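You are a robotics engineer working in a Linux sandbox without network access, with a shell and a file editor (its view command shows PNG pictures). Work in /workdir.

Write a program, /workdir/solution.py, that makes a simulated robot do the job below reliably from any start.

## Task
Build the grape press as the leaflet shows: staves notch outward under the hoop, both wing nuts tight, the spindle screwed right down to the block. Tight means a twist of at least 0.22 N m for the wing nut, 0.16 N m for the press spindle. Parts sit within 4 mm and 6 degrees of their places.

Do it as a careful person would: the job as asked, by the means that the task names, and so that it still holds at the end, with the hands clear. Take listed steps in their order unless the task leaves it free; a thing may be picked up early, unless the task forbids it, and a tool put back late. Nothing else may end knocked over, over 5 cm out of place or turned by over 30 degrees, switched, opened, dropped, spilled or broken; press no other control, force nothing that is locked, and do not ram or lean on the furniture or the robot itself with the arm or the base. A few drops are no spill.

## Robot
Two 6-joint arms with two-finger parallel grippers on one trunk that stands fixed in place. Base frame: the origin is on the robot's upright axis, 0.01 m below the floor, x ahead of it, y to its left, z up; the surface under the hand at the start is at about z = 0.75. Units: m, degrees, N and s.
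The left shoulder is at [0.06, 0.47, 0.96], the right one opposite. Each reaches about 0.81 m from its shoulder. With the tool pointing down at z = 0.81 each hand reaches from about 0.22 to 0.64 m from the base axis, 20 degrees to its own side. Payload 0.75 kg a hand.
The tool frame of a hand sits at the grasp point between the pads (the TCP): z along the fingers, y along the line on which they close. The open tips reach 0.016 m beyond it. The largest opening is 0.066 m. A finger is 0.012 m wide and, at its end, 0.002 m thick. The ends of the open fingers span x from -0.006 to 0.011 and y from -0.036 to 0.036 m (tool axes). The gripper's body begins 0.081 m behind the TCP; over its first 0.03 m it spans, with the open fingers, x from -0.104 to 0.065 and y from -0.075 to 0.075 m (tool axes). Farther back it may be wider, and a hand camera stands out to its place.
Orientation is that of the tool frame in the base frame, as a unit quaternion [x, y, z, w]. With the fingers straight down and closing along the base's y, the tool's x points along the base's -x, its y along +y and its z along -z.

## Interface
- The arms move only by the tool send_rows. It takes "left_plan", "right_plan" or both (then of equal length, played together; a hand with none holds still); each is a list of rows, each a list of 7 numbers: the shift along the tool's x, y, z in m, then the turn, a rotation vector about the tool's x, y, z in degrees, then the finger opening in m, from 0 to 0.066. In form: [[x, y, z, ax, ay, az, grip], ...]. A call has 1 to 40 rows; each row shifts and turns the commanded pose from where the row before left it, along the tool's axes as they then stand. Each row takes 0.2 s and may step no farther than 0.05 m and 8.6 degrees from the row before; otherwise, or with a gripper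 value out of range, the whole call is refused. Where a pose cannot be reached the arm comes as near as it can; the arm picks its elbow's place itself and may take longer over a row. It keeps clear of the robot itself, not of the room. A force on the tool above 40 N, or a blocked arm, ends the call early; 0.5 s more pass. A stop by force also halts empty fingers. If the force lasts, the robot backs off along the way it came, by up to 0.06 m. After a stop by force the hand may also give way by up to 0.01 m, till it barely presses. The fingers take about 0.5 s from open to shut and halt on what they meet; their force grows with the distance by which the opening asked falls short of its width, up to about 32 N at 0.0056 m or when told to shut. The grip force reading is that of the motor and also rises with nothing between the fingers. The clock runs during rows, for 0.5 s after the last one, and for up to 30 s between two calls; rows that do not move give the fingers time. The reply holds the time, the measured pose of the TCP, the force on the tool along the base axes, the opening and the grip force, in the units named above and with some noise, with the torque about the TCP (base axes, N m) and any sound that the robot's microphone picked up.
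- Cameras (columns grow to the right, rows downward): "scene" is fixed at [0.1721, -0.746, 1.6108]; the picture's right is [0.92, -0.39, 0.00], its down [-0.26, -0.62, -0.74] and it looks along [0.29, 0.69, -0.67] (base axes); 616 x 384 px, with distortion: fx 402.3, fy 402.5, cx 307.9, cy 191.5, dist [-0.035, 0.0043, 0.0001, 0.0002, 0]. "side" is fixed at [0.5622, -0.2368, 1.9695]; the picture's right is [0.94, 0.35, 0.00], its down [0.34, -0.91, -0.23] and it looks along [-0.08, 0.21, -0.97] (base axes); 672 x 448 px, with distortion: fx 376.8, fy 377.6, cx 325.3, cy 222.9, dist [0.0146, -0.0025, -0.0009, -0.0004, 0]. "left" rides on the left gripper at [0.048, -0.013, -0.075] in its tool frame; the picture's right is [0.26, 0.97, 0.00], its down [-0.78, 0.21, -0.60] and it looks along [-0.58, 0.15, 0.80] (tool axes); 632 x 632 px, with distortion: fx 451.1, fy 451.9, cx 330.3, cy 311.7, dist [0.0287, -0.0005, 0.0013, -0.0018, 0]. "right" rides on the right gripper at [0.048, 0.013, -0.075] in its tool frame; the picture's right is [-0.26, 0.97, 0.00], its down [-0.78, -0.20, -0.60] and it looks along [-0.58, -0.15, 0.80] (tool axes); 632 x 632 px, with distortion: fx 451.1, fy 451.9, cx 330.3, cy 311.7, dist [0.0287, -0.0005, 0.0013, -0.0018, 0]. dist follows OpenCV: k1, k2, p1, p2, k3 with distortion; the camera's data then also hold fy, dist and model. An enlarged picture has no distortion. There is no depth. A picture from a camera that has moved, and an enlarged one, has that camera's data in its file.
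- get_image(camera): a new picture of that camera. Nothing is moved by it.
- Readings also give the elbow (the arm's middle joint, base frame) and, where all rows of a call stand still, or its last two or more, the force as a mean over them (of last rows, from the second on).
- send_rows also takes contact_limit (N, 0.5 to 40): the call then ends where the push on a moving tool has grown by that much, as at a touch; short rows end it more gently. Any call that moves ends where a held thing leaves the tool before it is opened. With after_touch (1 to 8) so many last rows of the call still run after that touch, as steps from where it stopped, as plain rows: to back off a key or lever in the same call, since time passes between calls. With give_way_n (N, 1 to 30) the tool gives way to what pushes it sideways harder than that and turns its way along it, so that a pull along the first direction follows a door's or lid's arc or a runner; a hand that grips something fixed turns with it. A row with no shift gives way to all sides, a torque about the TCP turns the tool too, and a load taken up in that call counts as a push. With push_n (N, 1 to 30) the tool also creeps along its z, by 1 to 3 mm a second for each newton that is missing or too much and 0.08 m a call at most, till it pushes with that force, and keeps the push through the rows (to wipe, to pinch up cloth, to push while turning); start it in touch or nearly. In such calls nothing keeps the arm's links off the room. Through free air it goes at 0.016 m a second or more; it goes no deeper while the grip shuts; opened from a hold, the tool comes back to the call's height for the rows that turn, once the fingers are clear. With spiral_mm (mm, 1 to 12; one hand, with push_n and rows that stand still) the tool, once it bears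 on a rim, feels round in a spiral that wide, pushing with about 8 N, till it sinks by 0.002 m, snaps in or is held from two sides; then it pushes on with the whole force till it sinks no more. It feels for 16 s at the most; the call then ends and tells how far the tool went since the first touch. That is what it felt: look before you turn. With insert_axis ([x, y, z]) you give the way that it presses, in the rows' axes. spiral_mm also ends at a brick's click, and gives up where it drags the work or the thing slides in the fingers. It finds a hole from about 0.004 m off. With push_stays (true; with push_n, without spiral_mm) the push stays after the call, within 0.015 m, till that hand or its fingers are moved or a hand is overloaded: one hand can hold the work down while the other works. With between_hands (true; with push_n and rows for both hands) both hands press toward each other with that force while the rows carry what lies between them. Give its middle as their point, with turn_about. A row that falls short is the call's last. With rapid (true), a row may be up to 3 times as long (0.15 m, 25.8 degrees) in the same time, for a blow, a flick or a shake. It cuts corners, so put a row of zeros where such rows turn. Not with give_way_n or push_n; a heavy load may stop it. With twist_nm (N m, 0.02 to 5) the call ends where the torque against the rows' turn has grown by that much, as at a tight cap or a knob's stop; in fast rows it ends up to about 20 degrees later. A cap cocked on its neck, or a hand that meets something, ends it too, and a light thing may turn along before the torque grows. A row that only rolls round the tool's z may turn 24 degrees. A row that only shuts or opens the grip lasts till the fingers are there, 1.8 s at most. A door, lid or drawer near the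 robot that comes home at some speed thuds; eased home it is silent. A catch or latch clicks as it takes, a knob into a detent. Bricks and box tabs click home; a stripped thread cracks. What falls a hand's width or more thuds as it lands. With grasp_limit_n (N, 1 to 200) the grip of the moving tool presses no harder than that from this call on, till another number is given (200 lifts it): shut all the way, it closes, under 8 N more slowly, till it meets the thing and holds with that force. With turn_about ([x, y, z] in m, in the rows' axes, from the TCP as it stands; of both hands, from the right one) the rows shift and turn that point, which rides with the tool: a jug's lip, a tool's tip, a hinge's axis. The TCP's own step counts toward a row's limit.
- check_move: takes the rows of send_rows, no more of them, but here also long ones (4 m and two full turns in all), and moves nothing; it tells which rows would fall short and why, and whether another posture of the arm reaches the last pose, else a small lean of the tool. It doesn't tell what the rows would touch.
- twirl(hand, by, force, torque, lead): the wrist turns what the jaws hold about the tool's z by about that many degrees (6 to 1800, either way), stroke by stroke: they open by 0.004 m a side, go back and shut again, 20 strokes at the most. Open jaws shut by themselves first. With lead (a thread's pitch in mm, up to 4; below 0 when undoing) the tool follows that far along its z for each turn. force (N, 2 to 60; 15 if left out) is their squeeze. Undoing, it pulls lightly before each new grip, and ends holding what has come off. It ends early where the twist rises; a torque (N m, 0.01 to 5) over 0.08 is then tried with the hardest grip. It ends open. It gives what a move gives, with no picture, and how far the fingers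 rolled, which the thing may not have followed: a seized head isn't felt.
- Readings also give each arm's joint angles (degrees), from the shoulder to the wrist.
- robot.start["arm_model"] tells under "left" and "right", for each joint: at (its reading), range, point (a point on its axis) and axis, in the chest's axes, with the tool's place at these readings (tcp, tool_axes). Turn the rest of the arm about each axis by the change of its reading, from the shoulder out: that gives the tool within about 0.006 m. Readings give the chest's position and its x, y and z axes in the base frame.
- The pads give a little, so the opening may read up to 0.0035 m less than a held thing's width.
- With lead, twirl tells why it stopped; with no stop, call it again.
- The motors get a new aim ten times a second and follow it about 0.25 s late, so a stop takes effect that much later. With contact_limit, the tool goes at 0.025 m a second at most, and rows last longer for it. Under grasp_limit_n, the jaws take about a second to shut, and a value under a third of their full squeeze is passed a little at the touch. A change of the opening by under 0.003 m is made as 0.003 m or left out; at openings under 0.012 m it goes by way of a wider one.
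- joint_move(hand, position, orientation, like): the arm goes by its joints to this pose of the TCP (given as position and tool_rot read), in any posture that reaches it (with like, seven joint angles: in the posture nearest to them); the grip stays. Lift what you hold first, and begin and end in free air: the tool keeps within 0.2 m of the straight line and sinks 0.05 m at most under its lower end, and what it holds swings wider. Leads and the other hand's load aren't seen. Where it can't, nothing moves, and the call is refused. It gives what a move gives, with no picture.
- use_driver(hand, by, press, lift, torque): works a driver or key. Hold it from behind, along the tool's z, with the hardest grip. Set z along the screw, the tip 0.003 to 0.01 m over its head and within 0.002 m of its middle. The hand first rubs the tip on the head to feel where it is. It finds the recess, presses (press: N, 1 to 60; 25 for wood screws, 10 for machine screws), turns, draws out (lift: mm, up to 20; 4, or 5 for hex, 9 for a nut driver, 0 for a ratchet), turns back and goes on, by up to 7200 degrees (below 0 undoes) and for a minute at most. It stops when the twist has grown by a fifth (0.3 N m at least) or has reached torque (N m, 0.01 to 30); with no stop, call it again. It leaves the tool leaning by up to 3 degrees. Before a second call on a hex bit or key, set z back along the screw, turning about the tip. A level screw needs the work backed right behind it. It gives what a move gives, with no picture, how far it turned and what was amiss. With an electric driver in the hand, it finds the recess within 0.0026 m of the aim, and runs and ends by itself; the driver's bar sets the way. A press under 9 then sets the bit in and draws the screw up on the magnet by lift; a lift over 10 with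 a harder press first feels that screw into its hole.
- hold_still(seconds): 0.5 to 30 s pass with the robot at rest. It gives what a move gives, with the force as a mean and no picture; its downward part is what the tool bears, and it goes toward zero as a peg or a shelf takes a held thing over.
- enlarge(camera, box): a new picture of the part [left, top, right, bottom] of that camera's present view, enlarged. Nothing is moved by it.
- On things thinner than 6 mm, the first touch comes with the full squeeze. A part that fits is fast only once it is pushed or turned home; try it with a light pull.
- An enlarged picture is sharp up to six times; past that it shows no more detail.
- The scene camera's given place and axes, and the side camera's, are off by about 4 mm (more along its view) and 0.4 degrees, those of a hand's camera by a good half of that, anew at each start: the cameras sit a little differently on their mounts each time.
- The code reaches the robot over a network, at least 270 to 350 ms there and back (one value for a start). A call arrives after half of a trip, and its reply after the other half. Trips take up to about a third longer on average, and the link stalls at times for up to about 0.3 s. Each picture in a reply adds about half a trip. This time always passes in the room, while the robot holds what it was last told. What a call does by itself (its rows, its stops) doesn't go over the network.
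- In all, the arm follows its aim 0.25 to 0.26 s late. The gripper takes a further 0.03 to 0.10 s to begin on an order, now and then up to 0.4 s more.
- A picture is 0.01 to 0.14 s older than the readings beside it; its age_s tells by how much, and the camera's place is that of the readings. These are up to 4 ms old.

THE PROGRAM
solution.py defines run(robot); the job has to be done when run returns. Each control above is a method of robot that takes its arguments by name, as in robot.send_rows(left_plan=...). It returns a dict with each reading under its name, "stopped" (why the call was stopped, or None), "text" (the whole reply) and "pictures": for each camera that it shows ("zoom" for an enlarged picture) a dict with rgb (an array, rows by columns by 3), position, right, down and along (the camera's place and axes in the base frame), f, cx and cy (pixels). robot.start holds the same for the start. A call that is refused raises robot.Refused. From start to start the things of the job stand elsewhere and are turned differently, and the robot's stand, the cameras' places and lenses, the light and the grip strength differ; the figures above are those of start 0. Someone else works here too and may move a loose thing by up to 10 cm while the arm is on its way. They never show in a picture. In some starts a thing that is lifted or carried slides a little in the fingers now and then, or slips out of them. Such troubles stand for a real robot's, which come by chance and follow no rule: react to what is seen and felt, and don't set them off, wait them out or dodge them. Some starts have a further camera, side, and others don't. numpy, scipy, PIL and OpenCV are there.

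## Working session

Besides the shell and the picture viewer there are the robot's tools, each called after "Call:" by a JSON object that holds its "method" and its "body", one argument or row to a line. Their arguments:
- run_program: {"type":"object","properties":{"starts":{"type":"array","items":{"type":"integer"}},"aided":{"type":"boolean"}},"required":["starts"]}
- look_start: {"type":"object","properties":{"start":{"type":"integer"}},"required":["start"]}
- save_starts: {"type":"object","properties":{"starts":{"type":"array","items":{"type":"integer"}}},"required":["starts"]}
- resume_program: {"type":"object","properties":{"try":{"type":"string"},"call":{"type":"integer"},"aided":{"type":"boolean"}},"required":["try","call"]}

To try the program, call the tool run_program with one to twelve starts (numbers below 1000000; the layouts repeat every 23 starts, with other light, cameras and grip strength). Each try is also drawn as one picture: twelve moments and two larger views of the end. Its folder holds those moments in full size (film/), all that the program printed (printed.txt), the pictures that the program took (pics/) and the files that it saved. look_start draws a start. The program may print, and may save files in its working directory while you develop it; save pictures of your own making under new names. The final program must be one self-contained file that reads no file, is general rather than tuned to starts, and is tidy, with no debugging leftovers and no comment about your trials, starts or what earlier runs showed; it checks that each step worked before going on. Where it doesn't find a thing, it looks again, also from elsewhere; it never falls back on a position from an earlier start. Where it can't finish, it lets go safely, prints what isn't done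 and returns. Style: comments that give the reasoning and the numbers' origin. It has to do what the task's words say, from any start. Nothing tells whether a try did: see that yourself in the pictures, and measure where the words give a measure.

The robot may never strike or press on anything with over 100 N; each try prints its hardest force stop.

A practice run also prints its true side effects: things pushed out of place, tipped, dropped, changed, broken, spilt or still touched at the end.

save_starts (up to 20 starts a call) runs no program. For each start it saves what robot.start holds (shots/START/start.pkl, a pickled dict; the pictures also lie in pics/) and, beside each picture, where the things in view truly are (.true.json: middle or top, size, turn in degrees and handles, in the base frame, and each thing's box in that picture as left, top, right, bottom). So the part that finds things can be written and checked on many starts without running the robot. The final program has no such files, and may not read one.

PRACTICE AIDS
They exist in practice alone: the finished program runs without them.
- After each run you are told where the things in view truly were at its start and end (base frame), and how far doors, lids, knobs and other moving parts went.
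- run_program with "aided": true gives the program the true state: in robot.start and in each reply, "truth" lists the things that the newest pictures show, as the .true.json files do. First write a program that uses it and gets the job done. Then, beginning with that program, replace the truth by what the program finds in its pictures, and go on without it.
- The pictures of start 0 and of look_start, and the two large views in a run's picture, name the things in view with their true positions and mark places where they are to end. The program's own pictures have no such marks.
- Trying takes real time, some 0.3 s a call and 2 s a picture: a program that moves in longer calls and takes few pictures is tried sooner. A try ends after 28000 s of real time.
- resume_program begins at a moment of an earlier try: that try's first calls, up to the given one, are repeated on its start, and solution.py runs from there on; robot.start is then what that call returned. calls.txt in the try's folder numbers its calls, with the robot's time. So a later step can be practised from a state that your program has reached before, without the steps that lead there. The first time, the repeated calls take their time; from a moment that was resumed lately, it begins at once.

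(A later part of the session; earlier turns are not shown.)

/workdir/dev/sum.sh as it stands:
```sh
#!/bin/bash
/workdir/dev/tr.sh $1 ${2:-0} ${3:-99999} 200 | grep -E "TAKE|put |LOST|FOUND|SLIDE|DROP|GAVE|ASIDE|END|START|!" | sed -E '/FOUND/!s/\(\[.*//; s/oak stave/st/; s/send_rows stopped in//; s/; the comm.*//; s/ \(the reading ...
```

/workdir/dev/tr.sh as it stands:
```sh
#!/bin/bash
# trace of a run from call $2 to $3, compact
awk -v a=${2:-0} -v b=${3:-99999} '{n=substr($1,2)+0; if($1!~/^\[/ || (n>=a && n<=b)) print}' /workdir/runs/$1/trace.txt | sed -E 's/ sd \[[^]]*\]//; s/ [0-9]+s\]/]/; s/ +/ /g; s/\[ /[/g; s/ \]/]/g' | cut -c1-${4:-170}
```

```bash
cd /workdir && cat src/p7_screw.py src/p5_find.py
```

```text
# ---------------------------------------------------------------------------------------------
# Turning threads
# ---------------------------------------------------------------------------------------------

# pitch: mm a turn. end: the height at which it gets tight. opening: lets the fingers pass round it.
# holds, the firmest first: (heading of the closing line on the thing, how far off that may be,
# height on its axis, how far the fingertips go past that point).
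Thread = namedtuple('Thread', 'pitch end opening holds')
THREADS = {NUT: Thread(1.5, COLLAR_TOP + BEAM_THICK, 58, [(78, 34, 10, 3), (0, 15, 17, 8)]),
           SPINDLE: Thread(2, TRAY_TOP + PLATE_THICK + BLOCK_HIGH, WIDE_OPEN, [(0, 90, 78, 6)])}
WAYS, TILTS = np.meshgrid(np.arange(0, -360, -5), np.arange(-70, 71, 5))
# The tool as for aimed(), with its fingertips by bite past a height on the thread's axis.
Stance = namedtuple('Stance', 'way tilt height bite')


def stance_tools(thing, stances):
    way, tilt, height, bite = np.moveaxis(np.array(stances, float), -1, 0)
    return aimed(place_of(thing.pose) + np.multiply.outer(height, Z), way, tilt) @ shift(np.multiply.outer(bite, Z))


def evenly(path, step):
    """The postures of a fine path between which no joint goes much farther than step."""
    gone = np.r_[0, np.cumsum(abs(np.diff(path, axis=0)).max(1))]
    return path[np.searchsorted(gone, np.linspace(0, gone[-1], int(gone[-1] / step) + 2)[1:] - 1e-9)]


class Turner(Handler):
    """Screws wing nuts and the spindle down."""

    def swings(self, arm, thing, tools, bearable=3):
        """For tools that stand 5 degrees apart along their rows, how far the hand can swing on from each."""
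        joints = arm.solve(tools)
        free = (strain(joints) < bearable) & (arm.burden(joints, 0) < STALL - 0.8)
        if free.any():
            hand = arm.hand(THREADS[thing.kind].opening)
            free[free] = room(apply(tools[free], hand), self.scene.others(thing), slack_of(hand)).min(0) > 1
        return 5 * np.cumprod([np.roll(free, -k, -1) for k in range(37)], 0)[1:].sum(0)

    def best_stroke(self, thing, arm_now, stance_now, firm):
        """The arm, the stance to start from and the angle of the longest stroke on a thing as it stands."""
        best, holds = (0, None, None, 0), THREADS[thing.kind].holds
        for arm, hold in itertools.product(self.arms, holds):
            line, leeway, height, bite = hold
            stances = np.stack(np.broadcast_arrays(WAYS, TILTS, height, bite), -1)
            angles = self.swings(arm, thing, stance_tools(thing, stances))
            askew = wrap(WAYS + 90 - heading(thing.pose[:3, 0]) - line, 180)
            worth = 100 + angles - 8 * abs(askew) / leeway - abs(TILTS - 30) / 10
            if firm and hold is holds[0]:  # a finger meets a wing 23 degrees past the middle of the hold
                worth += 200 * (angles > askew + 45)
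            worth *= (angles > 0) * (abs(askew) <= leeway) * (1 if arm is arm_now else 0.8)
            if stance_now:
                worth *= np.where(abs(TILTS - stance_now.tilt) < 20, 1, 0.9)
            k = np.unravel_index(worth.argmax(), worth.shape)
            if worth[k] > best[0]:
                best = worth[k], arm, Stance(*stances[k]), angles[k]
        if not best[0]:
            raise Trouble(f'no hand can swing round the {thing.kind.name}')
        return best[1:]

    def check_thread(self, arm, thing):
        """See how high a thing is on its thread and how it is turned; gives by how much it lags what was thought."""
        for look in lambda: [arm.look()], lambda: self.close_views(arm, thing):
            fit = locate(look(), [thing.body], thing.pose, [0, 0, 3, 0, 0, thing.kind.period / 2],
                         [0.4, 0.4, 2, 0.2, 0.2, 90], self.scene.bodies(thing))
            if fit.support > SEEN:
                thing.pose = level(fit.move @ thing.pose, (fit.move @ thing.pose)[2, 3])
                return wrap(heading(fit.move[:3, 0]) - 15, thing.kind.period) + 15
        raise Lost(thing)

    def swing(self, arm, thing, angle, piece=180, press=0):
        """Turn what the hand holds clockwise and down along its thread, piece by piece.

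        Ends early, with True, once the fingers are prised 3 mm apart.
        """
        angles, start, least = np.arange(angle + 1.0), arm.tool, arm.gap
        moves = shift(np.outer(-angles / 360 * THREADS[thing.kind].pitch, Z)) @ yaw(-angles, place_of(thing.pose))
        path = arm.solve(moves @ start)
        for first in range(0, angle, piece):
            if not arm.follow(evenly(path[first:first + piece + 1], 5), press=press) or abs(arm.gap - least) > 3:
                break
            least = min(least, arm.gap)
        gone = -heading((arm.tool @ inv(start))[:3, 0])
        thing.pose = moves[abs(wrap(angles - gone)).argmin()] @ thing.pose
        return arm.gap > least + 3

    def take_stance(self, thing, arm, stance, old):
        """Bring the open fingers round a thing for a stroke, by swinging back from an old stance if that can be done."""
        opening, path = THREADS[thing.kind].opening, None
        if old and abs(old.tilt - stance.tilt) < 20:
            now = old._replace(way=stance.way - 120 + wrap(heading(arm.tool[:3, 1]) - 90 - stance.way + 120))
            path = arm.solve(stance_tools(thing, np.linspace(now, stance, 90)))
        if path is None or not in_reach(path, 6).all():
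            self.go(arm, above(stance_tools(thing, stance), 25), opening)
        else:
            arm.travel(evenly(path, 7), opening)
        arm.settle(stance_tools(thing, stance), within=(2, 2, 3))

    def screw_down(self, thing):
        """Turn a thing down its thread till it is tight. The torque reading is too rough to tell, but the grip does.

        A wing prises fingers that squeeze with 23 N or more apart by 0.3 mm a degree, which takes 0.4 N m.
        Where there is no wing, the fingers slip round at about 0.3 N m. Both are more than the task asks.
        """
        thread, arm, stance, slips = THREADS[thing.kind], None, None, 0
        for _ in range(120):
            old_arm, old = arm, stance
            arm, stance, angle = self.best_stroke(thing, arm, stance, slips > 0)
            self.take_stance(thing, arm, stance, old if arm is old_arm else None)
            lag = self.check_thread(arm, thing)
            left = thing.pose[2, 3] - self.scene.table - thread.end
            if left < 1.5 and lag > 18:
                slips += 1
            elif thing.kind is SPINDLE:
                slips = 0
            if slips == (4 if thing.kind is NUT else 2):
                break
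            if thing.kind is NUT and abs(lag) > 10:  # the wings stand otherwise than the stance was chosen for
                continue
            arm.settle(stance_tools(thing, stance), within=(2, 2, 3))
            arm.grip(0)
            if thing.kind is NUT and left < 2 and arm.gap < 35:
                if self.swing(arm, thing, angle, piece=8):
                    break
            else:  # short strokes keep slipping fingers on the thing; a light push helps the thread to catch
                short = slips or (thing.kind is SPINDLE and left < 0)
                self.swing(arm, thing, min(angle, 30) if short else angle, press=2 * (left > 9.5))
            arm.grip(thread.opening)
        else:
            raise Trouble(f'the {thing.kind.name} does not get tight')
        self.release(arm, thing, WIDE_OPEN)
        self.check_thread(arm, thing)
        if thing.pose[2, 3] - self.scene.table > thread.end + 2:
            raise Trouble(f'the {thing.kind.name} sticks before it is down')

    def start_nut(self, arm, seat):
        """Set the held nut on its stud and give it a first stroke. False if it won't catch."""
        nut, mouth = arm.held, above(seat, NUT_LEAD_IN)
        for _ in range(4):
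            self.hover(arm, mouth, 9)
            self.bring(arm, mouth, 2, (0.6, 1.2, 1))
            self.lower(arm, above(mouth, -1), 4)
            arm.follow([arm.joints], press=2)
            nut.pose = level(mouth, (arm.tool @ arm.in_hand)[2, 3])
            self.swing(arm, nut, self.swings(arm, nut, yaw(WAYS[0], place_of(mouth)) @ arm.tool, 6)[0], press=2)
            self.check_hold(arm)
            if (misfit(NUT, nut.pose, seat)[:3] < [2, 1.3, 5]).all():
                return True
        return False


# ---------------------------------------------------------------------------------------------
# Finding the press, calibrating the arms on it, and finding the parts
# ---------------------------------------------------------------------------------------------

SEEN, FAINT, PLAIN = 0.33, 0.42, 0.58  # supports: of a thing where it is expected, and of one found anew
LOPSIDED = 0.05  # by about this much, a true fit's support is less in its weakest direction
# Pictures of these places, with y counted from the press, cover what the arms can reach of the table.
PATCHES = [(x, side * y, 0) for side in (-1, 1) for x, y in ((300, 160), (500, 210), (700, 210),
                                                             (700, 450), (500, 450), (300, 450))]


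def level(pose, height):
    return shift([*place_of(pose)[:2], height]) @ yaw(heading(pose[:3, 0]))


class Lookout:
    """Builds the scene from pictures and keeps it up to date."""

    def __init__(self, robot):
        self.robot = robot
        self.arms = [Arm(robot, name) for name in ('left', 'right')]
        self.fixed = [name for name in ('side', 'scene') if name in robot.start['pictures']]
        self.fixes = {name: np.eye(4) for name in self.fixed}  # from a fixed camera's given pose to its true one
        self.scene = None

    def go(self, arm, tool, opening=None):
        """Take an arm to a tool pose, with the other one out of the way."""
        self.park(*(other for other in self.arms if other is not arm))
        self.drive(arm, tool, opening)

    def drive(self, arm, tool, opening=None):
        for _ in range(4):  # near a straight elbow, the joints' friction alone can stop a call
            if arm.travel(self.scene.route(arm, tool), opening):
                return
        raise Trouble(f'the {arm.name} arm keeps being stopped ({arm.stopped})')

    def park(self, *arms):
        for arm in arms:
            if abs(arm.joints - PARKED).max() > 8:
                self.drive(arm, arm.frames(PARKED)[5])
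                arm.jump(PARKED)

    def fixed_view(self, camera, picture):
        view = View(picture)
        view.pose = self.fixes[camera] @ view.pose
        view.blockers += self.arms[0].bodies() + self.arms[1].bodies()
        return view

    def picture(self, camera):
        return self.fixed_view(camera, self.robot.get_image(camera=camera)['pictures'][camera])

    def enlarged(self, cameras, points, width):
        """Fixed cameras' pictures of patches so wide round those of some points that they have in view."""
        views = []
        for camera, point in itertools.product(cameras, points):
            whole = self.fixed_view(camera, self.robot.start['pictures'][camera])
            centre = whole.project(point)
            if (abs(centre - whole.size / 2) < whole.size / 2).all():
                share = np.clip(width * whole.f / norm(point - place_of(whole.pose)) / whole.size.min(), 1 / 6, 1)
                half = share * whole.size / 2
                centre = np.clip(centre, half, whole.size - half)
                reply = self.robot.enlarge(camera=camera, box=np.int32(np.r_[centre - half, centre + half]).tolist())
                views.append(self.fixed_view(camera, reply['pictures']['zoom']))
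        return views

    def find_base(self):
        """Find the press base with the fixed cameras. Failing that, a hand's camera tells them where to look."""
        for arm in self.arms:
            arm.travel(sweep([arm.joints, PARKED], arm))
            arm.jump(PARKED)
        # It stands before the robot, on a table at about 0.75 m, spout towards it.
        guesses = shift([(540, y, 745) for y in (0, -200, 200, -400, 400)])
        self.scene = Scene(self.arms, Thing(BASE, guesses[0]))
        hand_views = (self.survey([point], 0, ()) for point in place_of(guesses))
        for views in itertools.chain([list(map(self.picture, self.fixed))], hand_views):
            pose, _ = likeliest(views, BASE, guesses, [200, 110, 0, 0, 0, 25], [200, 200, 8, 1, 1, 25], tries=6)
            self.park(*self.arms)
            pose, fit = likeliest(self.enlarged(self.fixed, [apply(pose, 80 * Z)], 420), BASE, [level(pose, 745)],
                                  [60, 60, 0, 0, 0, 8], [60, 60, 8, 0.2, 0.2, 8], tries=6)
            if fit.support > FAINT:
                break
        else:
            raise Trouble('not found: press base')
        self.scene = Scene(self.arms, Thing(BASE, level(pose, np.clip(pose[2, 3], 720, 770))))
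        self.middle = self.scene.base.pose @ shift(80 * Z)
        for camera in self.fixed:
            fit = locate(self.enlarged([camera], [place_of(self.middle)], 330), [self.scene.base.body], self.middle,
                         [20, 20, 0, 0, 0, 3], [15, 15, 15, 0.6, 0.6, 2])
            self.fixes[camera] = inv(fit.move)

    def calibrate(self, arm):
        """Look at the press base from postures as unlike each other as can be had high above the table."""
        base = self.scene.base
        point = apply(base.pose, TRAY_TOP * Z)
        nearest = max(270, norm(point - arm.shoulder) - 480)
        away, way, tilt, roll = (a.ravel() for a in np.meshgrid(
            nearest + np.array([0, 80, 160]), heading(point - arm.shoulder) + np.arange(-50, 51, 25),
            [15, 25, 40, 55], [0, -70, 70, 150]))
        tools = gazing(arm, point, away, way, tilt)
        sight = point - place_of(tools @ arm.mount)
        tools = turn(sight * (roll / away)[:, None], point) @ tools
        joints = arm.solve(tools)
        dots = apply(inv(base.pose) @ tools, arm.hand(WIDE_OPEN))
        # 50 mm over the studs and short of the leaflet: the uncalibrated hand may be 25 mm off.
        joints = joints[(strain(joints) < 1) & (dots[..., 2].min(1) > STUD_TOP + 50) & (dots[..., 0].max(1) < 90)]
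        chosen = [joints[abs(joints[:, [3, 5]]).sum(1).argmin()]]
        while len(chosen) < 9:
            unlike = norm((joints[:, None] - chosen) * [3, 2, 1.5, 1, 1.5, 0.6], axis=2).min(1)
            chosen.append(joints[unlike.argmax()])
        views = []
        while chosen:
            joints = chosen.pop(abs(np.array(chosen) - arm.joints).max(1).argmin())
            self.go(arm, arm.frames(joints)[5], WIDE_OPEN if len(chosen) % 2 else 50)
            views.append(arm.look())
            span = np.array([0, 0, 25, 10, 10, 9]) * (1 if len(arm.sightings) < 4 else 0.4)
            fit = locate(views[-1:], [base.body], views[-1].pose, span, [30, 30, 30, 9, 9, 9], tries=5)
            fit = refine(views[-1:], [base.body], self.middle, [50] * 6, move=fit.move, reaches=(2,))
            if fit.support > 0.45:
                arm.sight(views[-1], fit, self.middle)
                arm.calibrate()
        if len(arm.sightings) < 5 or np.median(arm.calibrate()) > 4:
            raise Trouble(f'the {arm.name} arm could not be calibrated on the press base')
        return views

    def overlook(self, arm, point, aside):
        """A hand's picture of the table round a point, from above all that stands on it and so far to the left."""
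        way = heading(point - arm.shoulder)
        away, ways, tilt = (a.ravel() for a in np.meshgrid(
            [400, 460, 520, 600], way + np.arange(-160, 161, 20), np.arange(-50, 51, 5)))
        tools = gazing(arm, point, away, ways, tilt)
        joints, wanted = arm.solve(tools), point + apply(yaw(way), [-200, aside, 400])
        cost = strain(joints) + (norm(place_of(tools @ arm.mount) - wanted, axis=1) / 80) ** 2
        cost += abs(joints - arm.joints).max(1) / 60
        low = apply(tools, arm.hand(WIDE_OPEN))[..., 2].min(1) < self.scene.table + LEAFLET_HIGH + AMPLE
        self.go(arm, tools[np.where(low, np.inf, cost).argmin()], WIDE_OPEN)
        return arm.look()

    def survey(self, points, aside, cameras):
        """Pictures of points on the table from fixed cameras and from the nearer hand."""
        self.park(*self.arms)
        return self.enlarged(cameras, points, 380) + [
            self.overlook(self.arms[int(point[1] < 0)], point, aside * (-1) ** k) for k, point in enumerate(points)]

    def set_true(self, views):
        """Correct the poses of cameras on the things that are known already."""
        for view in views:
            fit = refine([view], self.scene.bodies(), self.middle, [2, 2, 2, 0.3, 0.3, 0.3], reaches=(6, 4, 3))
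            if fit.support > FAINT and fit.count > 60:
                view.pose = inv(fit.move) @ view.pose

    def find_leaflet(self, views):
        base = self.scene.base
        guesses = base.pose @ shift([(x, y, 0) for x in (150, 230) for y in range(-160, 161, 80)])  # behind the press
        pose, fit = likeliest(views, LEAFLET, guesses, [40, 40, 0, 0, 0, 10], [50, 50, 1, 0.1, 0.1, 10], [base.body], 2)
        if fit.support > SEEN:
            self.scene.things.append(Thing(LEAFLET, pose))

    def find(self, kind, rests, views, centres, needed, relief=None):
        """Add the missing things of a kind to the scene, as far as the views give them the support needed.

        relief: what a fallen thing may lie on. Its tint is no help then: lit from above, a stave's is the table's.
        """
        scene, bare = self.scene, (centres[:, None] + apply(yaw(np.arange(0, 360, 20)), 50 * X)).reshape(-1, 3)
        while missing := scene.missing(kind):
            # The rack stays in, since staves are seen against it.
            known = [thing.body for thing in scene.things if (kind, thing.kind) != (STAVE, RACK)]
            for view in views:
                if relief:
                    view.rule_out_edges(scene.bodies())
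                else:
                    view.rule_out_faces(known, kind.tint, bare)
            seen = [recognise(clearest(views, kind, pose, scene.bodies()), kind, pose, 7, scene.bodies(), 20 if relief else 1)
                    for pose in itertools.islice(hunches(views, kind, rests, centres, relief), 10 + 2 * missing)]
            for pose, fit in sorted(seen, key=lambda pair: -pair[1].support - pair[1].weakest):
                # Only the best of a round may be faint: the rest is clearer once that is accounted for.
                support = fit.weakest + LOPSIDED if relief else fit.support
                clear = fit.count > 60 and support > (needed if scene.missing(kind) == missing else PLAIN)
                gaps = room(apply(pose, np.vstack([kind.dots, kind.mesh.middle]))[:, None], scene.things).min(0)
                if scene.missing(kind) and clear and gaps.min() > -5 and gaps[-1] > 2:
                    scene.things.append(Thing(kind, pose))
            if scene.missing(kind) == missing:
                break

    def vanished(self, views, *left_out):
        """The loose things that the views should show, but don't."""
        for thing in self.scene.others(*left_out):
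            if thing.kind.pinches and thing.seat is None:
                others, support = self.scene.bodies(thing), 1
                for view in clearest(views, thing.kind, thing.pose, others)[::-1]:
                    # Far from the press, a camera may misplace it by up to 8 mm.
                    fit = locate([view], [thing.body], shift(thing.middle), [8, 8, 0, 0, 0, 0], [5, 5, 3, 1, 1, 3], others, 1)
                    if fit.count > 40 and (support := fit.support) > 0.3:
                        break
                if support <= 0.3:
                    yield thing

    def search(self, views, centres, fallen):
        """Search squares of the table for all that the scene lacks; True once nothing is missing.

        fallen: things may also lie on their sides, on other things or propped against them.
        """
        scene = self.scene
        for thing in list(self.vanished(views)):
            scene.things.remove(thing)
            centres = np.vstack([centres, [*thing.middle[:2], scene.table]])
        if scene.missing(LEAFLET):
            self.find_leaflet(views)
        for needed in (PLAIN, FAINT):
            self.set_true(views)
            for kind in STOCK:
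                self.find(kind, kind.rests[:1 if kind is STAVE else None], views, centres, needed)
        for kind in filter(scene.missing, STOCK if fallen else ()):
            for rests, needed in (kind.rests, PLAIN), ([*kind.rests, *kind.slants], FAINT):
                self.find(kind, rests, views, centres, needed, Relief(scene.table, scene.bodies()))
        return not any(scene.missing(kind) for kind in (LEAFLET, *STOCK))

    def take_stock(self, fallen=False):
        """Search the whole table, from other sides each time, till everything is found."""
        scene, views = self.scene, []
        origin = np.array([0, scene.base.pose[1, 3], scene.table])
        squares = origin + [(x, y, 0) for x in range(260, 830, SQUARE) for y in range(-585, 600, SQUARE)]
        for aside in (80, -160, 240):
            views += self.survey(origin + PATCHES, aside, () if views else self.fixed)
            if self.search(views, squares, fallen):
                return
            fallen = True
        raise Trouble('not found: ' + ', '.join(kind.name for kind in (LEAFLET, *STOCK) if scene.missing(kind)))

    def find_askew(self, kind, poses, views):
        """Look for a thing at the press that stands as in one of the poses, or leans or is jammed there."""
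        scene, spin, found = self.scene, kind.period / 2 if kind in (NUT, SPINDLE) else 10, {}
        self.set_true(views)
        for view in views:
            view.rule_out_edges(scene.bodies())
        spans = [3, 3, 3, 2, 2, spin], [14, 14, 16, 16, 16, spin], [8, 8, 18, 34, 34, spin]
        for span, guess in itertools.product(spans, poses):
            pose, fit = likeliest(views, kind, [guess], span, span, scene.bodies(), 12)
            thing = Thing(kind, pose)
            known = any(other.kind is kind and norm(other.middle - thing.middle) < 25 for other in scene.things)
            if fit.weakest > FAINT - LOPSIDED and fit.count > 60 and not known:
                found[thing] = merit(fit)
        if found:
            scene.things.append(max(found, key=found.get))

    def find_again(self, thing, seats):
        """Find a lost thing: in a seat that it was on its way to, round about, or anywhere on the table."""
        scene = self.scene
        scene.things.remove(thing)
        near, at_press = np.r_[thing.middle[:2], scene.table], scene.at_press(thing)
        points = near + 100 * at_press * Z + np.outer([0, -40, 40], X)
        views = self.survey(points[:1], 0, self.fixed) + self.survey(points[1:], 200, ())
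        if at_press:
            one_a_place = {tuple(place_of(seat).round()): seat for seat in seats}
            self.find_askew(thing.kind, [*one_a_place.values(), thing.pose], views)
        squares = near + [(x, y, 0) for x in (-SQUARE, 0, SQUARE) for y in (-SQUARE, 0, SQUARE)]
        if scene.missing(thing.kind) and not self.search(views, squares, True):
            self.take_stock(fallen=True)
```

```bash
cd /workdir && cat src/p3_arm.py; dev/sum.sh 043_start21 740 830; dev/sum.sh 043_start23 850 960
```

```text
# ---------------------------------------------------------------------------------------------
# The hand, in the tool frame: from the task's figures and the fingers' outline in its camera
# ---------------------------------------------------------------------------------------------

WIDE_OPEN = 66
STRADDLE, LET_GO = 14, 4  # how much wider than a thing the fingers open to take it, and to leave it
TIP = np.array([3, 0, 15])  # the fingers' inner faces lean by 6 degrees, so they pinch at their ends


def finger_loft(side, gap):
    root = [(-22.4, 5.7, -40), (15.9, 4.5, -25), (15.9, 21.1, -25), (-22.4, 27.1, -40)]
    end = [(-2, 0, 16.2), (8, 0, 16.6), (8, 1.7, 16.6), (-2, 1.7, 16.2)]
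    loft = np.array([root, end, [np.mean(end, 0)] * 4])
    return ((loft + gap / 2 * Y) * [1, side, 1])[:, ::side]


KNUCKLE = Mesh([slab([(-22.4, -40), (-27, -48), (-19, -75), (19, -75), (27, -48), (26, -42), (23, -34), (15.9, -27)],
                     11.25) + 15.75 * Y])
FINGER_DOTS = Mesh([finger_loft(1, 0)]).dots(3)
FINGER_DOTS = np.concatenate([FINGER_DOTS[FINGER_DOTS[:, 2] > 0], Mesh([finger_loft(1, 0)]).dots(7),
                              KNUCKLE.dots(12)])
# Rail, wrist, and a housing opposite the camera with its bracket.
PALM = [prism([(-17, -75), (17, -75), (31, -13), (31, 13), (17, 75), (-17, 75), (-34, 13), (-34, -13)], -100, -75),
        cuboid(-36, 30, -30, 30, -220, -100), cuboid(-112, -62, -23, 23, -140, -92), cuboid(-62, -35, -13, 13, -140, -105)]
LINK = Mesh([lathe([(0, -20), (32, -20), (32, 310), (0, 310)], n=8)])  # upper arm or forearm
FOREARM, FOREARM_RADIUS = np.outer(np.arange(0, 301, 15), Z), 38  # as thick as its motors


def finger_dots(gap):
    finger = FINGER_DOTS + min(gap, WIDE_OPEN) / 2 * Y
    return np.concatenate([finger, finger * [1, -1, 1]])


def aimed(point, way, tilt):
    """The tool with its fingertips at a point, leaning by tilt so that they point that way, camera below."""
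    return shift(point) @ yaw(way) @ turn(np.multiply.outer(180 - tilt, Y)) @ shift(-TIP)


# ---------------------------------------------------------------------------------------------
# An arm
# ---------------------------------------------------------------------------------------------

# From joint to joint with the arm straight up, as robot.start["arm_model"] has them.
LINKS = [(0, 0, 0), (0, 0, 0), (59.55, 0, 300), (0, 0, 200), (0, 0, 100), (0, 0, 199.7)]
# Waist, shoulder, elbow, forearm roll, wrist pitch, wrist roll. The elbow and the wrist keep
# off straight, where the robot's force reading and its own solving for the joints go wild.
LOWEST = np.array([-100, -65, 34, -150, 11, -168])
HIGHEST = np.array([100, 70, 160, 150, 104, 168])
PARKED = np.array([-25, -35, 105, 0, 80, 0])
PRESS_LEAD = 0.3  # degrees at the shoulder for a newton at the tool
STALL = 4.5  # the lead, in degrees, at which the shoulder's motor has no more to give
SAG = np.array([0, -1.2, -0.2, 0, -0.1, 0])  # the lead with which a stop leaves the joints
ROW_GRAIN = np.array([0.1] * 3 + [0.01] * 3)  # the robot rounds a row to this
# How far the readings may be off: the arm's stand (a twist), its joints, its camera's mount.
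FAULT_SIZES = np.array([25, 25, 25, 1, 1, 1.5] + [1, 1, 1, 3, 3, 3] + [3, 3, 4, 0.3, 0.3, 0.3])


class Arm:
    """Knows where its tool truly is at given joint readings, and brings the joints to given readings."""

    def __init__(self, robot, name):
        self.robot, self.name, self.side = robot, name, 1 if name == 'left' else -1
        self.shoulder = np.array([60, 470 * self.side, 960])
        self.faults = np.zeros(18)
        self.sightings = []  # (joints, camera pose, frame, weights) from pictures of the press
        self.drag = np.zeros((2, 6))  # what the joints lag beyond the figures in lead(), either way
        self.ways = np.zeros(6)  # which way each went last
        self.held, self.in_hand = None, None  # a thing, and its pose in the tool frame
        self.balks = []  # postures in which taking or placing has failed
        self.opening = WIDE_OPEN
        self.read(robot.start)
        self.command = self.nominal(self.joints)
        self.mount = inv(self.command) @ View(robot.start['pictures'][name]).pose
        self.palm = Mesh(PALM + [cuboid(31, 65, -11, 11, -94, -73) + self.mount[1, 3] * Y])  # with the camera
        self.palm_dots = np.concatenate([self.palm.dots(14), self.palm.corners])

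    # Kinematics

    def hand(self, gap):
        """Dots all over the hand."""
        return np.concatenate([finger_dots(gap), self.palm_dots])

    def chain(self, joints):
        """The frames of the six joints, from the shoulder; the last is the tool."""
        roll, pose, frames = -self.side * Z, np.eye(4), []
        for link, axis, angle in zip(LINKS, (roll, Y, Y, roll, Y, roll), np.moveaxis(joints, -1, 0)):
            pose = pose @ shift(link) @ turn(np.multiply.outer(angle, axis))
            frames.append(pose)
        return np.array(frames)

    def nominal(self, joints):
        """The tool pose that the robot reads, and is to be told, at these joint readings."""
        return shift(self.shoulder) @ self.chain(joints)[-1]

    def frames(self, joints, faults=None):
        faults = self.faults if faults is None else faults
        return shift(self.shoulder) @ twist(faults[:6]) @ self.chain(joints + faults[6:12])

    @property
    def tool(self):
        return self.frames(self.joints)[-1]

    def camera(self, joints, faults=None):
        faults = self.faults if faults is None else faults
        return self.frames(joints, faults)[-1] @ self.mount @ twist(faults[12:])

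    def solve(self, tools):
        """The joint readings (elbow up, wrist bent down) for true tool poses; too far off gives a straight elbow."""
        tools = inv(shift(self.shoulder) @ twist(self.faults[:6])) @ tools
        wrist = apply(tools, np.negative(LINKS[5]))
        upper, fore, crook = norm(LINKS[2]), LINKS[3][2] + LINKS[4][2], np.arctan2(LINKS[2][0], LINKS[2][2])
        bend = np.arccos(np.clip(((wrist ** 2).sum(-1) - upper ** 2 - fore ** 2) / (2 * upper * fore), -1, 1))
        shoulder = np.degrees(np.arctan2(norm(wrist[..., :2], axis=-1), wrist[..., 2]) - crook
                              - np.arctan2(fore * np.sin(bend), upper + fore * np.cos(bend)))
        waist, elbow = heading(wrist), np.degrees(bend + crook)
        rest = turn(np.multiply.outer(-shoulder - elbow, Y)) @ yaw(-waist) @ tools
        joints = [-self.side * waist, shoulder, elbow, -self.side * heading(rest[..., :3, 2]), lean(rest),
                  -self.side * heading(rest[..., 2, :3] * [-1, 1, 1])]
        return np.stack(joints, -1) - self.faults[6:12]

    def line(self, start, end, step):
        """Joint readings along the straight way between two tool poses, the first left out."""
        way = untwist(inv(start) @ end)
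        count = int(max(norm(way[:3]), 4 * norm(way[3:])) / step) + 1
        return self.solve(start @ twist(np.linspace(0, 1, count + 1)[1:, None] * way))

    # Readings and calibration

    def read(self, reply):
        def get(what):
            return np.array(reply[f'{self.name}_{what}'], float)
        # The joints are read to 0.1 degrees, which is 1 mm at the tool; its place is read finer.
        joints = np.delete(get('joint angles'), 2)
        places = place_of(self.nominal(joints + np.vstack([np.zeros(6), 0.01 * np.eye(6)])))
        slopes = (places[1:] - places[0]) / 0.01
        self.joints = joints + slopes @ np.linalg.solve(slopes.T @ slopes + 10 * np.eye(3),
                                                        1000 * get('position') - places[0])
        self.gap, self.torque = 1000 * get('finger_gap'), get('torque')
        self.stopped = reply.get('stopped')

    def look(self):
        view = View(self.robot.get_image(camera=self.name)['pictures'][self.name])
        view.pose, view.joints = self.camera(self.joints), self.joints
        for side in (-1, 1):
            view.blot(apply(self.tool, finger_loft(side, self.gap).reshape(-1, 3)), 7)
            view.blot(apply(self.tool, (KNUCKLE.corners + self.gap / 2 * Y) * [1, side, 1]), 7)
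        return view

    def bodies(self):
        frames = self.frames(self.joints)
        fingers = Mesh([finger_loft(side, self.gap) for side in (-1, 1)])
        return [(LINK, frames[1]), (LINK, frames[2]), (self.palm, frames[5]), (fingers, frames[5]),
                (KNUCKLE, frames[5] @ shift(self.gap / 2 * Y)), (KNUCKLE, frames[5] @ shift(-(self.gap / 2 + 31.5) * Y))]

    def sight(self, view, fit, frame):
        """Note where a picture of the press shows the camera to be."""
        # No one picture counts for more than 0.3 mm and 0.07 degrees, which the readings are good for.
        spread = inv(fit.sureness + 1e-6 * np.eye(6)) + np.diag([0.3] * 3 + [0.07] * 3) ** 2
        self.sightings.append((view.joints, inv(fit.move) @ view.pose, frame, np.linalg.cholesky(inv(spread)).T))

    def calibrate(self):
        """Find the constant faults that best explain the sightings; gives how far each is then off, in spreads."""
        joints, cameras, frames, weights = map(np.array, zip(*self.sightings))

        def misses(faults):
            off = untwist(inv(frames) @ self.camera(joints, faults) @ inv(cameras) @ frames)
            return (weights @ off[..., None])[..., 0]

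        prior = np.diag(1 / FAULT_SIZES ** 2)
        for tolerance in (30, 10, 4, 4, 4):
            miss = misses(self.faults)
            slopes = np.array([(misses(self.faults + step) - miss).ravel() for step in 0.01 * np.eye(18)]) / 0.01
            weighted = slopes / np.repeat(1 + (norm(miss, axis=1) / tolerance) ** 2, 6)
            self.faults = self.faults + np.linalg.solve(weighted @ slopes.T + prior,
                                                        -prior @ self.faults - weighted @ miss.ravel())
        return norm(misses(self.faults), axis=1)

    # Moving

    def burden(self, joints, kg):
        """The lead that the shoulder needs to lift. It grows with how far out elbow, wrist and tool are."""
        _, upper, bend, roll, pitch, _ = np.radians(np.moveaxis(joints, -1, 0))
        fore = upper + bend
        elbow = LINKS[2][0] * np.cos(upper) + LINKS[2][2] * np.sin(upper)
        wrist = elbow + (LINKS[3][2] + LINKS[4][2]) * np.sin(fore)
        tool = wrist + LINKS[5][2] * (np.cos(pitch) * np.sin(fore) + np.sin(pitch) * np.cos(roll) * np.cos(fore))
        return (5.8 * wrist - 1.7 * elbow + (1 + 4.7 * kg) * tool) / 1000 - 0.37

    def lead(self, burden, ways):
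        """By how much the command must lead each joint to keep it moving that way (-1 to 1).

        The figures are the gaps between command and reading after slow moves through free air.
        """
        up = np.array([-0.13, -burden, -0.55, -0.06, -0.3, -0.03]) + self.drag[0]
        down = np.array([0.13, -burden / 7, -0.1, 0.06, -0.05, 0.03]) + self.drag[1]
        return (up + down) / 2 + (down - up) / 2 * ways

    def send(self, commands, opening=None, **limits):
        """Play rows through the given poses, as the robot reads them. False if the call was stopped."""
        self.opening = self.opening if opening is None else float(np.clip(opening, 0, WIDE_OPEN))
        rows = []
        for command in commands:
            way = untwist(inv(self.command) @ command)
            count = int(max(norm(way[:3]) / 49, norm(way[3:]) / 8.5)) + 1  # a row's limits
            for pose in self.command @ twist(np.linspace(0, 1, count + 1)[1:, None] * way):
                step = np.round(untwist(inv(self.command) @ pose) / ROW_GRAIN) * ROW_GRAIN
                self.command = self.command @ twist(step)
                rows.append([*(step[:3] / 1000).tolist(), *step[3:].tolist(), self.opening / 1000])
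        for first in range(0, len(rows), 40):
            self.read(self.robot.send_rows(**{f'{self.name}_plan': rows[first:first + 40]}, **limits))
            if self.stopped:
                self.command = self.nominal(self.joints + SAG)
            if self.held and self.gap < 0.6:
                lost, self.held = self.held, None
                lost.pose = self.tool @ self.in_hand
                raise Lost(lost)
            if self.stopped:
                return False
        return True

    def follow(self, path, opening=None, press=0, **limits):
        """Take the joints through a list of readings, leading each by its friction.

        press: newtons with which the shoulder is to bear down beyond that, where something holds it up.
        """
        # In a small move, a joint that stays keeps most of its lead: taking it back jolts the others.
        small = abs(path[-1] - self.joints).max() < 2
        commands, before, ways = [], self.joints, np.clip(self.ways, -0.7, 0.7) * small
        ways[1] = 1 if press else ways[1]
        for joints, burden in zip(path, self.burden(np.array(path), self.held.kind.kg if self.held else 0)):
            push = np.tanh((joints - before) / 0.08)
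            ways = ways * (1 - abs(push)) + push
            lead = self.lead(burden, ways) + [0, press * PRESS_LEAD, 0, 0, 0, 0]
            if not commands and len(path) > 1:  # take up the slack first, so that all joints start together
                commands.append(before + lead)
            # Near its stall the shoulder lifts only slowly, and sticks unless the elbow jiggles it.
            spare, rise = STALL - burden, max(before[1] - joints[1], 0)
            for step in np.linspace(before, joints, int(rise / max(0.4, 2 * spare - 0.5)) + 2)[1:]:
                jiggle = 0.4 * (-1) ** len(commands) if spare < 0.8 and rise > 0.4 else 0
                commands.append(step + lead + [0, 0, jiggle, 0, 0, 0])
            before = joints
        self.ways = ways
        # The still row at the end lets the arm come to rest before it is read.
        return self.send(self.nominal(np.array(commands + [before + lead])), opening, **limits)

    def travel(self, path, opening=None):
        """Follow a path through free air, and learn from where the joints end how much they lag."""
        arrived = self.follow(path, opening)
        if arrived:
            lag = (path[-1] - self.joints) / 2
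            # The shoulder's two ways lie far apart and are learnt one by one.
            share = np.ones((2, 6))
            share[:, 1] = self.ways[1] < -0.9, self.ways[1] > 0.9
            self.drag = np.clip(self.drag + share * lag, -1.3, 1)
        return arrived

    def error(self, tool, point):
        """What the tool lacks to a pose: the shift of a point of it, and the turn, in base axes."""
        return np.r_[apply(tool, point) - apply(self.tool, point), untwist(tool @ inv(self.tool))[3:]]

    def nudge(self, tool, point, slack):
        """Joint readings that put a point of the tool over its place, within slack in height and angle.

        Shoulder and elbow stick and jerk, so they are left alone where waist and wrist can do it.
        """
        slopes = np.array([self.error(pose, point) for pose in self.frames(self.joints + 0.1 * np.eye(6))[5]]) / 0.1
        weights, error = np.array([20, 20, 1 / slack[0]] + [1 / slack[1]] * 3), self.error(tool, point)
        for moving in ([0, 3, 4, 5], [0, 1, 3, 4, 5]):
            step = np.zeros(6)
            step[moving] = np.linalg.lstsq((slopes[moving] * weights).T, error * weights, rcond=None)[0]
            if norm((error - step @ slopes) * weights) < 1 and abs(step).max() < 3:
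                return self.joints + step
        return self.solve(tool)

    def settle(self, tool, point=TIP, within=(1, 2, 1)):
        """Nudge the tool to a pose till a point of it is within so much sideways, in height and in angle.

        Gives how far off that point stays.
        """
        misses = []
        for _ in range(8):
            error = self.error(tool, point)
            misses.append(norm(error * [1, 1, 1, 4, 4, 4]))
            blocked = len(misses) > 2 and misses[-1] > max(10, 0.7 * misses[-3])
            if blocked or np.less([norm(error[:2]), abs(error[2]), norm(error[3:])], within).all():
                break
            self.travel(self.line(self.tool, tool, 10) if misses[-1] > 10 else
                        [self.nudge(tool, point, 0.7 * np.array(within[1:]))])
        return norm(self.error(tool, point)[:3])

    def grip(self, opening, **limits):
        self.send([self.command] * 2, opening, **limits)

    def jump(self, joints):
        """Go by the joints, which also makes the commanded pose known."""
        self.command = self.nominal(joints)
        self.read(self.robot.joint_move(hand=self.name, position=(place_of(self.command) / 1000).tolist(),
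                                        orientation=Rotation.from_matrix(self.command[:3, :3]).as_quat().tolist(),
                                        like=np.insert(joints, 2, 0).tolist()))


def in_reach(joints, give=0):
    return ((joints > LOWEST - give) & (joints < HIGHEST + give / 2)).all(-1)


def sweep(stops, arm):
    """Joint readings from stop to stop, about a row apart, starting and ending gently."""
    fine = np.concatenate([np.linspace(a, b, 30) for a, b in zip(stops, stops[1:])])
    poses = arm.nominal(fine)
    steps = untwist(inv(poses[:-1]) @ poses[1:])
    rows = np.r_[0, np.cumsum(np.maximum(norm(steps[:, :3], axis=1) / 42, norm(steps[:, 3:], axis=1) / 8) + 1e-9)]
    count = int(rows[-1] + 2.4)
    pace = np.minimum(1, np.minimum(np.arange(count) + 1, count - np.arange(count)) / 2.5)
    marks = np.cumsum(pace) / pace.sum() * rows[-1]
    return np.array([np.interp(marks, rows, joint) for joint in fine.T]).T

[750] pressing block right 45.6 swivel 0 [0. 0. 68.] tilt 53 cost 4.5 final True at [-28.1 -409.7 23. 90.2 -165.8]  >18
[787] press beam right 32 swivel 0 [0. 0. 20.5] tilt 45 cost 2.0 final True at [130.5 -449.3 -0.2 0.2 164.3] 
[798] DROP
[799] LOST press beam [-3.8 0.7 212.6 0.4 -179.8] ['put', 'hover', 'drive', 'travel', 'follow', 'send']
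[811] FOUND press beam [102.5 -163.7 17.6 89.3 134.] ([0.62, -0.18, 0.76], 47.0, 90, [0.74, 0.78])
[813] END real 2858 cpu 965

[852] FOUND press spindle [9.1 -380.1 5.8 74.8 -155.3] ([0.52, -0.34, 0.75], -164.0, 74, [0.70, 0.79])
[860] pressing block right 45.6 swivel 0 [0. -0. 68.] tilt 54 cost 5.9 final True at [-23. -150. 22.8 90.2 117.]  >17
[896] press beam right 32 swivel 0 [-0. 0. 20.5] tilt 38 cost 5.5 final True at [157.6 -370. 0. 0.3 7.9] 
[902] SLIDE 2 3.80 3.62
[905] DROP
[906] LOST press beam [136. -372.9 77.8 1.4 8.6] ['put', 'hover', 'drive', 'travel', 'follow', 'send']
[918] FOUND press beam [136.4 -374.6 0.7 0.3 8.3] ([0.66, -0.38, 0.74], -85.0, 0, [0.73, 0.75])
[922] press beam right 32 swivel 0 [0. -0. 20.5] tilt 45 cost 4.0 final True at [137.7 -373.2 0.5 0.5 8.3] 
[928] SLIDE 1 3.72 3.63
[932] ! send_rows heard: thud | stopped in row 17 (right hand): the held thing left the tool
[932] LOST press beam [124.9 -374. 192.6 1. 8.6] ['put', 'hover', 'drive', 'travel', 'follow', 'send']
[944] FOUND press beam [116.5 -388.4 18.4 89.4 -138.5] ([0.65, -0.39, 0.75], -82.0, 90, [0.73, 0.76])
[946] END real 3552 cpu 731
```

```bash
cd /workdir && dev/sum.sh 043_start7 930 1030; dev/sum.sh 043_start19 830 1000; dev/sum.sh 043_start16 820 900; cat dev/x1.py | head -150
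```

```text
[938] press spindle right 52.6 swivel 0 [0. 0. 77.] tilt 20 cost 6.6 final True at [12.2 -309.5 5.5 75. 4.3] 
[949] DROP
[950] ! send_rows heard: thud, thud
[950] LOST press spindle [-12.8 -89.7 249. 30.2 140.] ['put', 'hover', 'drive', 'travel', 'follow', 'send']
[1014] GAVE UP dev: not found on the table
[1016] END real 3168 cpu 524
 >16
[847] wing nut right 19.4 swivel 0 [0. 0. 7.] tilt 38 cost 0.8 final True at [-182.4 -329.6 0.8 0.2 128.9] 
[855] DROP
[856] ! send_rows heard: thud
[856] LOST wing nut [-58.3 -157.6 203.9 23. -133.3] ['start_nut', 'hover', 'drive', 'travel', 'follow', 'send']
[920] FOUND wing nut [254.2 79.4 119.5 66.4 81.] ([0.39, -0.39, 0.79], -47.0, 0, [0.78, 0.80])
[926] wing nut right 19.4 swivel 0 [0. 0. 7.] tilt 0 cost 10.8 final False at [-255.6 -283. 0.4 0. 11.4] 
[951] wing nut right 19.4 swivel 0 [0. 0. 7.] tilt 37 cost 0.8 final True at [-259.1 80.1 0.5 0.1 117.2] 
[974] START NUT True 14
[977] GAVE UP no hand can get at the wing nut
[983] press spindle right 14.0 swivel 0 [14.7 8.5 77.] tilt 27 cost 15.5 final False at [21.7 -426.3 6. 74.4 -168.] 
[991] DROP
[992] LOST press spindle [-56.8 -295.3 34.1 75.2 -127.] ['fetch', 'set_down', 'hover', 'drive', 'travel', 'follow', 'send']

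[821] START NUT True 17
[830] press spindle right 14.0 swivel 0 [0. 0. 42.] tilt 16 cost 13.9 final False at [12.9 -207.4 5.2 74.2 -49.2] 
[839] DROP
[840] ! send_rows heard: thud
[840] LOST press spindle [13.9 -200.5 253.2 72.5 -50.] ['put', 'hover', 'drive', 'travel', 'follow', 'send']
[852] FOUND press spindle [14.1 -203.9 6. 75.1 -48.6] ([0.47, -0.29, 0.75], -30.0, 74, [0.71, 0.80])
[856] press spindle right 14.0 swivel 0 [0. 0. 42.] tilt 16 cost 13.8 final False at [13.4 -204.9 5.3 74.2 -48.2]  >19
[888] END real 1692 cpu 284
QUIET|={'vanished','likeliest','recognise','find_leaflet','<genexpr>','<listcomp>','calibrate','find_base'}
def tr(name,p):
    c=[t for t in STATE['truth'] if t['name']==name]
    if c:
        t=min(c,key=lambda t:norm(np.array(t['centre'])*1000-p));return t['centre'],t['yaw'],t['tilt'],t['foot_top_z']
    return ''
def wrapm(cls,name,before=None,after=None):
    f=getattr(cls,name)
    def g(s,*a,**k):
        n=STATE['n']
        if before: before(s,*a,**k)
        r=f(s,*a,**k)
        if after: after(r,STATE['n']-n,s,*a,**k)
        return r
    setattr(cls,name,g)
def rel(job,pose):
    p=inv(job.scene.base.pose)@pose;return np.r_[place_of(p),lean(p),heading(p[:3,0])]
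wrapm(Arm,'settle',after=lambda r,n,s,tool,point=TIP,*a,**k:say('   settle',round(r,1),n,-s.error(tool,point),'q',s.joints))
wrapm(Arm,'grip',after=lambda r,n,s,o,**k:say('   grip',round(o,1),'gap',round(s.gap,1)))
wrapm(Handler,'lower',after=lambda r,n,s,arm,pose,b:say('   lower',untwist(inv(pose)@arm.tool@arm.in_hand)))
_misfit=misfit
def misfit(*a):
    r=_misfit(*a);sys._getframe(1).f_code.co_name!='sits' and say('   misfit',r);return r
wrapm(Handler,'take',before=lambda s,th,c:say('TAKE',th.kind.name,c.arm.name,c.width,'swivel',round(heading((c.start@inv(th.pose))[:3,0])),apply(c.grasp,TIP),'tilt',round(180-float(lean(th.pose@c.grasp))),'cost',round(c.cost,1),'final',c.final,'at',rel(s,th.pose),tr(th.kind.name,th.middle)))
wrapm(Handler,'put',before=lambda s,arm,seat,d:say('PUT',arm.held.kind.name,rel(s,seat),'gap',round(arm.gap,1)),after=lambda r,n,s,*a:say('put',r,n))
wrapm(Handler,'leave',before=lambda s,arm:STATE.update(th=arm.held),after=lambda r,n,s,*a,**k:say('LEFT',rel(s,STATE['th'].pose)))
wrapm(Handler,'inspect',after=lambda r,n,s,arm,th,near:say('inspected',th.kind.name,rel(s,th.pose)))
wrapm(Scene,'way_in',after=lambda r,n,s,arm:len(r) and say('SLIDE',len(r),arm.burden(arm.joints,arm.held.kind.kg),arm.burden(r[-1],arm.held.kind.kg)))
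def _stock(r,n,s,lost=None,*a,**k):
    say('STOCK',n,f'cpu {time.process_time():.0f}')
    for t in s.scene.things[1:] if not lost else s.scene.things[-1:]: say('  FOUND' if lost else '     ',t.kind.name,rel(s,t.pose),tr(t.kind.name,t.middle) if lost else '')
def _far(s,fallen=False):
    if fallen and HASTY: raise Trouble('dev: not found nearby')
wrapm(Lookout,'take_stock',before=_far,after=_stock)
wrapm(Lookout,'find_again',before=lambda s,lost,seats:(say('LOST',lost.kind.name,rel(s,lost.pose),[l.split()[-1] for l in traceback.format_exc().split('\n') if ', in ' in l and ', in g' not in l][1:]),print('lost',lost.kind.name,STATE['n'])),after=_stock)
wrapm(Turner,'check_thread',after=lambda r,n,s,arm,th:say('  thread',rel(s,th.pose),'lag',round(r)))
wrapm(Turner,'swing',after=lambda r,n,s,arm,th,angle,**k:say('  swing',arm.name,angle,*[a for a in k if k[a]],r,'gap',round(arm.gap,1),'tq',arm.torque))
wrapm(Turner,'best_stroke',after=lambda r,n,*a:say('  stroke',r[0].name,np.array(r[1]),r[2]))
wrapm(Turner,'start_nut',after=lambda r,n,*a:say('START NUT',r,n))
import fcntl,ctypes,resource
_search=Lookout.search
def search(s,*a):
    with open(f'/tmp/lock{os.getpid()%2}','w') as f:
        fcntl.flock(f,fcntl.LOCK_EX);r=_search(s,*a)
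        for v in a[0]: v.edges,v.maps,v.telling=None,{},v.free
        ctypes.CDLL('libc.so.6').malloc_trim(0);say('searched',r,'MB',resource.getrusage(0).ru_maxrss//1024);return r
Lookout.search=search
wrapm(Handler,'put_aside',before=lambda s,th:say('ASIDE',th.kind.name))
_install=Builder.install
def install(s,kind,goals,*a,**k):
    if kind is not STAVE and any(t.kind is kind and t.seat is not None and norm(place_of(t.seat)-place_of(goals[0]))<20 for t in s.scene.things): return
    r=_install(s,kind,goals,*a,**k);save(s,kind.name)
    if STOP==kind.name: raise Trouble('dev stop')
    return r
Builder.install=install
_look=Builder.look_around
def look_around(s):
    if RESUME: restore(s,f'/workdir/runs/{RESUME}.pkl');STATE['n']+=1
    else: _look(s);save(s,'found')
Builder.look_around=look_around
_run=run
@guarded
def run(robot):
    global RESUME
    if robot.start['clock']>1:
        import glob
        for f in sorted(glob.glob('/workdir/runs/*/ck_*.pkl')):
            c=os.path.dirname(f)+'/calls.txt'
            if os.path.exists(c) and f"\n{f.split('_')[-1][:-4]} {robot.start['clock']:.1f} s" in open(c).read(): RESUME=f[14:-4]
        print('resume',RESUME,robot.start['clock']);assert RESUME
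        robot.start=dict(robot.start,pictures=pickle.load(open(f'/workdir/runs/{RESUME.split("/")[0]}/first.pkl','rb')),**{k:v for k,v in robot.hold_still(seconds=.5).items() if k!='pictures'})
    pickle.dump(dict(robot.start['pictures']),open('first.pkl','wb'))
    _run(robot)
RESUME=STOP=None;HASTY=True
_likeliest=likeliest
def likeliest(v,kind,*a,**k):
    r=_likeliest(v,kind,*a,**k);say('likeliest',kind.name,len(v),place_of(r[0]),round(r[1].support,2));return r
wrapm(Lookout,'calibrate',after=lambda r,n,s,arm:say('CALIB',arm.name,len(arm.sightings),arm.calibrate(),arm.faults))

# practice drops: the fingers open for a moment at a random row of a carry
DROP={};SKIP=False;RNG=np.random.default_rng(os.getpid())
def _plan_drop(s,th,c):
    k=th.kind.name.split()[-1];STATE['drop']=None
    if RNG.random()<DROP.get(k,0) and STATE.get('dropped',0)<(1 if th.kind is STAVE else DROPS): STATE['drop']=4 if RNG.random()<DROP.get('low',.3) else int(RNG.integers(8,DROP.get('rows',60)));STATE['arm']=c.arm
wrapm(Handler,'take',before=_plan_drop)
wrapm(Handler,'lower',before=lambda *a:STATE.update(drop=None))
def _send_rows(s,**k):
    f=Rec.__getattr__(s,'send_rows');a=STATE.get('arm');key=a and a.name+'_plan'
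    if STATE.get('drop') is not None and a.held and key in k:
        n=STATE['drop'];STATE['drop']-=len(k[key])
        if STATE['drop']<=0:
            STATE.update(drop=None,dropped=STATE['dropped']+1);say('DROP');rows=[list(r) for r in k[key][:min(n+2,35)]]+[[0]*7 for _ in range(5)]
            for r in rows[max(n-1,0):-3]: r[6]=min(a.gap/1000+.008,.066)
            r=f(**{key:rows});r['stopped']='dev drop';return r
    return f(**k)
Rec.send_rows=_send_rows
_install2=Builder.install
def install2(s,kind,goals,*a):
    STATE['dropped']=0
    try: _install2(s,kind,goals,*a)
    except Trouble as e:
        if not SKIP or kind is BEAM or 'dev stop' in str(e): raise
        say('GAVE UP',e);print('gave up',STATE['n'],e);save(s,'gave up');s.clear_hands()
        if not s.scene.missing(kind): s.scene.unseated(kind)[-1].seat=goals[np.argmin(a[1])] if kind is STAVE else np.eye(4)
        elif kind is STAVE: s.scene.things.append(Thing(STAVE,shift([0,0,0]),goals[np.argmin(a[1])]))
        for k in STOCK: STOCK[k]-=s.scene.missing(k)
Builder.install=install2
def pack(v): return dict(call=v.call,pose=v.pose.copy(),free=cv2.imencode('.png',v.free)[1])
wrapm(View,'__init__',after=lambda r,n,s,p:setattr(s,'call',STATE['n']))
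def _dump(s,views,points):
    if len(s.scene.things)>2: pickle.dump(dict(views=[pack(v) for v in views],points=points,things=[(t.kind.name,t.pose,t.seat) for t in s.scene.things]),open(f"sv_{STATE['n']}.pkl",'wb'))
wrapm(Lookout,'search',before=lambda s,v,c,f:_dump(s,v,c))
wrapm(Lookout,'find_askew',before=lambda s,k,p,v:_dump(s,v,[place_of(p[-1])]))
wrapm(Scene,'plan_shove',after=lambda r,n,s,th:say('SHOVE',th.kind.name,r[0].name,r[1],apply(inv(s.base.pose)@r[2][[0,-1]],TIP).round().tolist()))
NOSCREW=False;DROPS=1
_screw=Turner.screw_down
Turner.screw_down=lambda s,th:None if NOSCREW else _screw(s,th)
_survey=Lookout.survey
def survey(s,points,aside,cameras):
    if aside==-160 and any(t.seat is not None for t in s.scene.things) and SKIP: raise Trouble('dev: not found on the table')
    return _survey(s,points,aside,cameras)
Lookout.survey=survey
```

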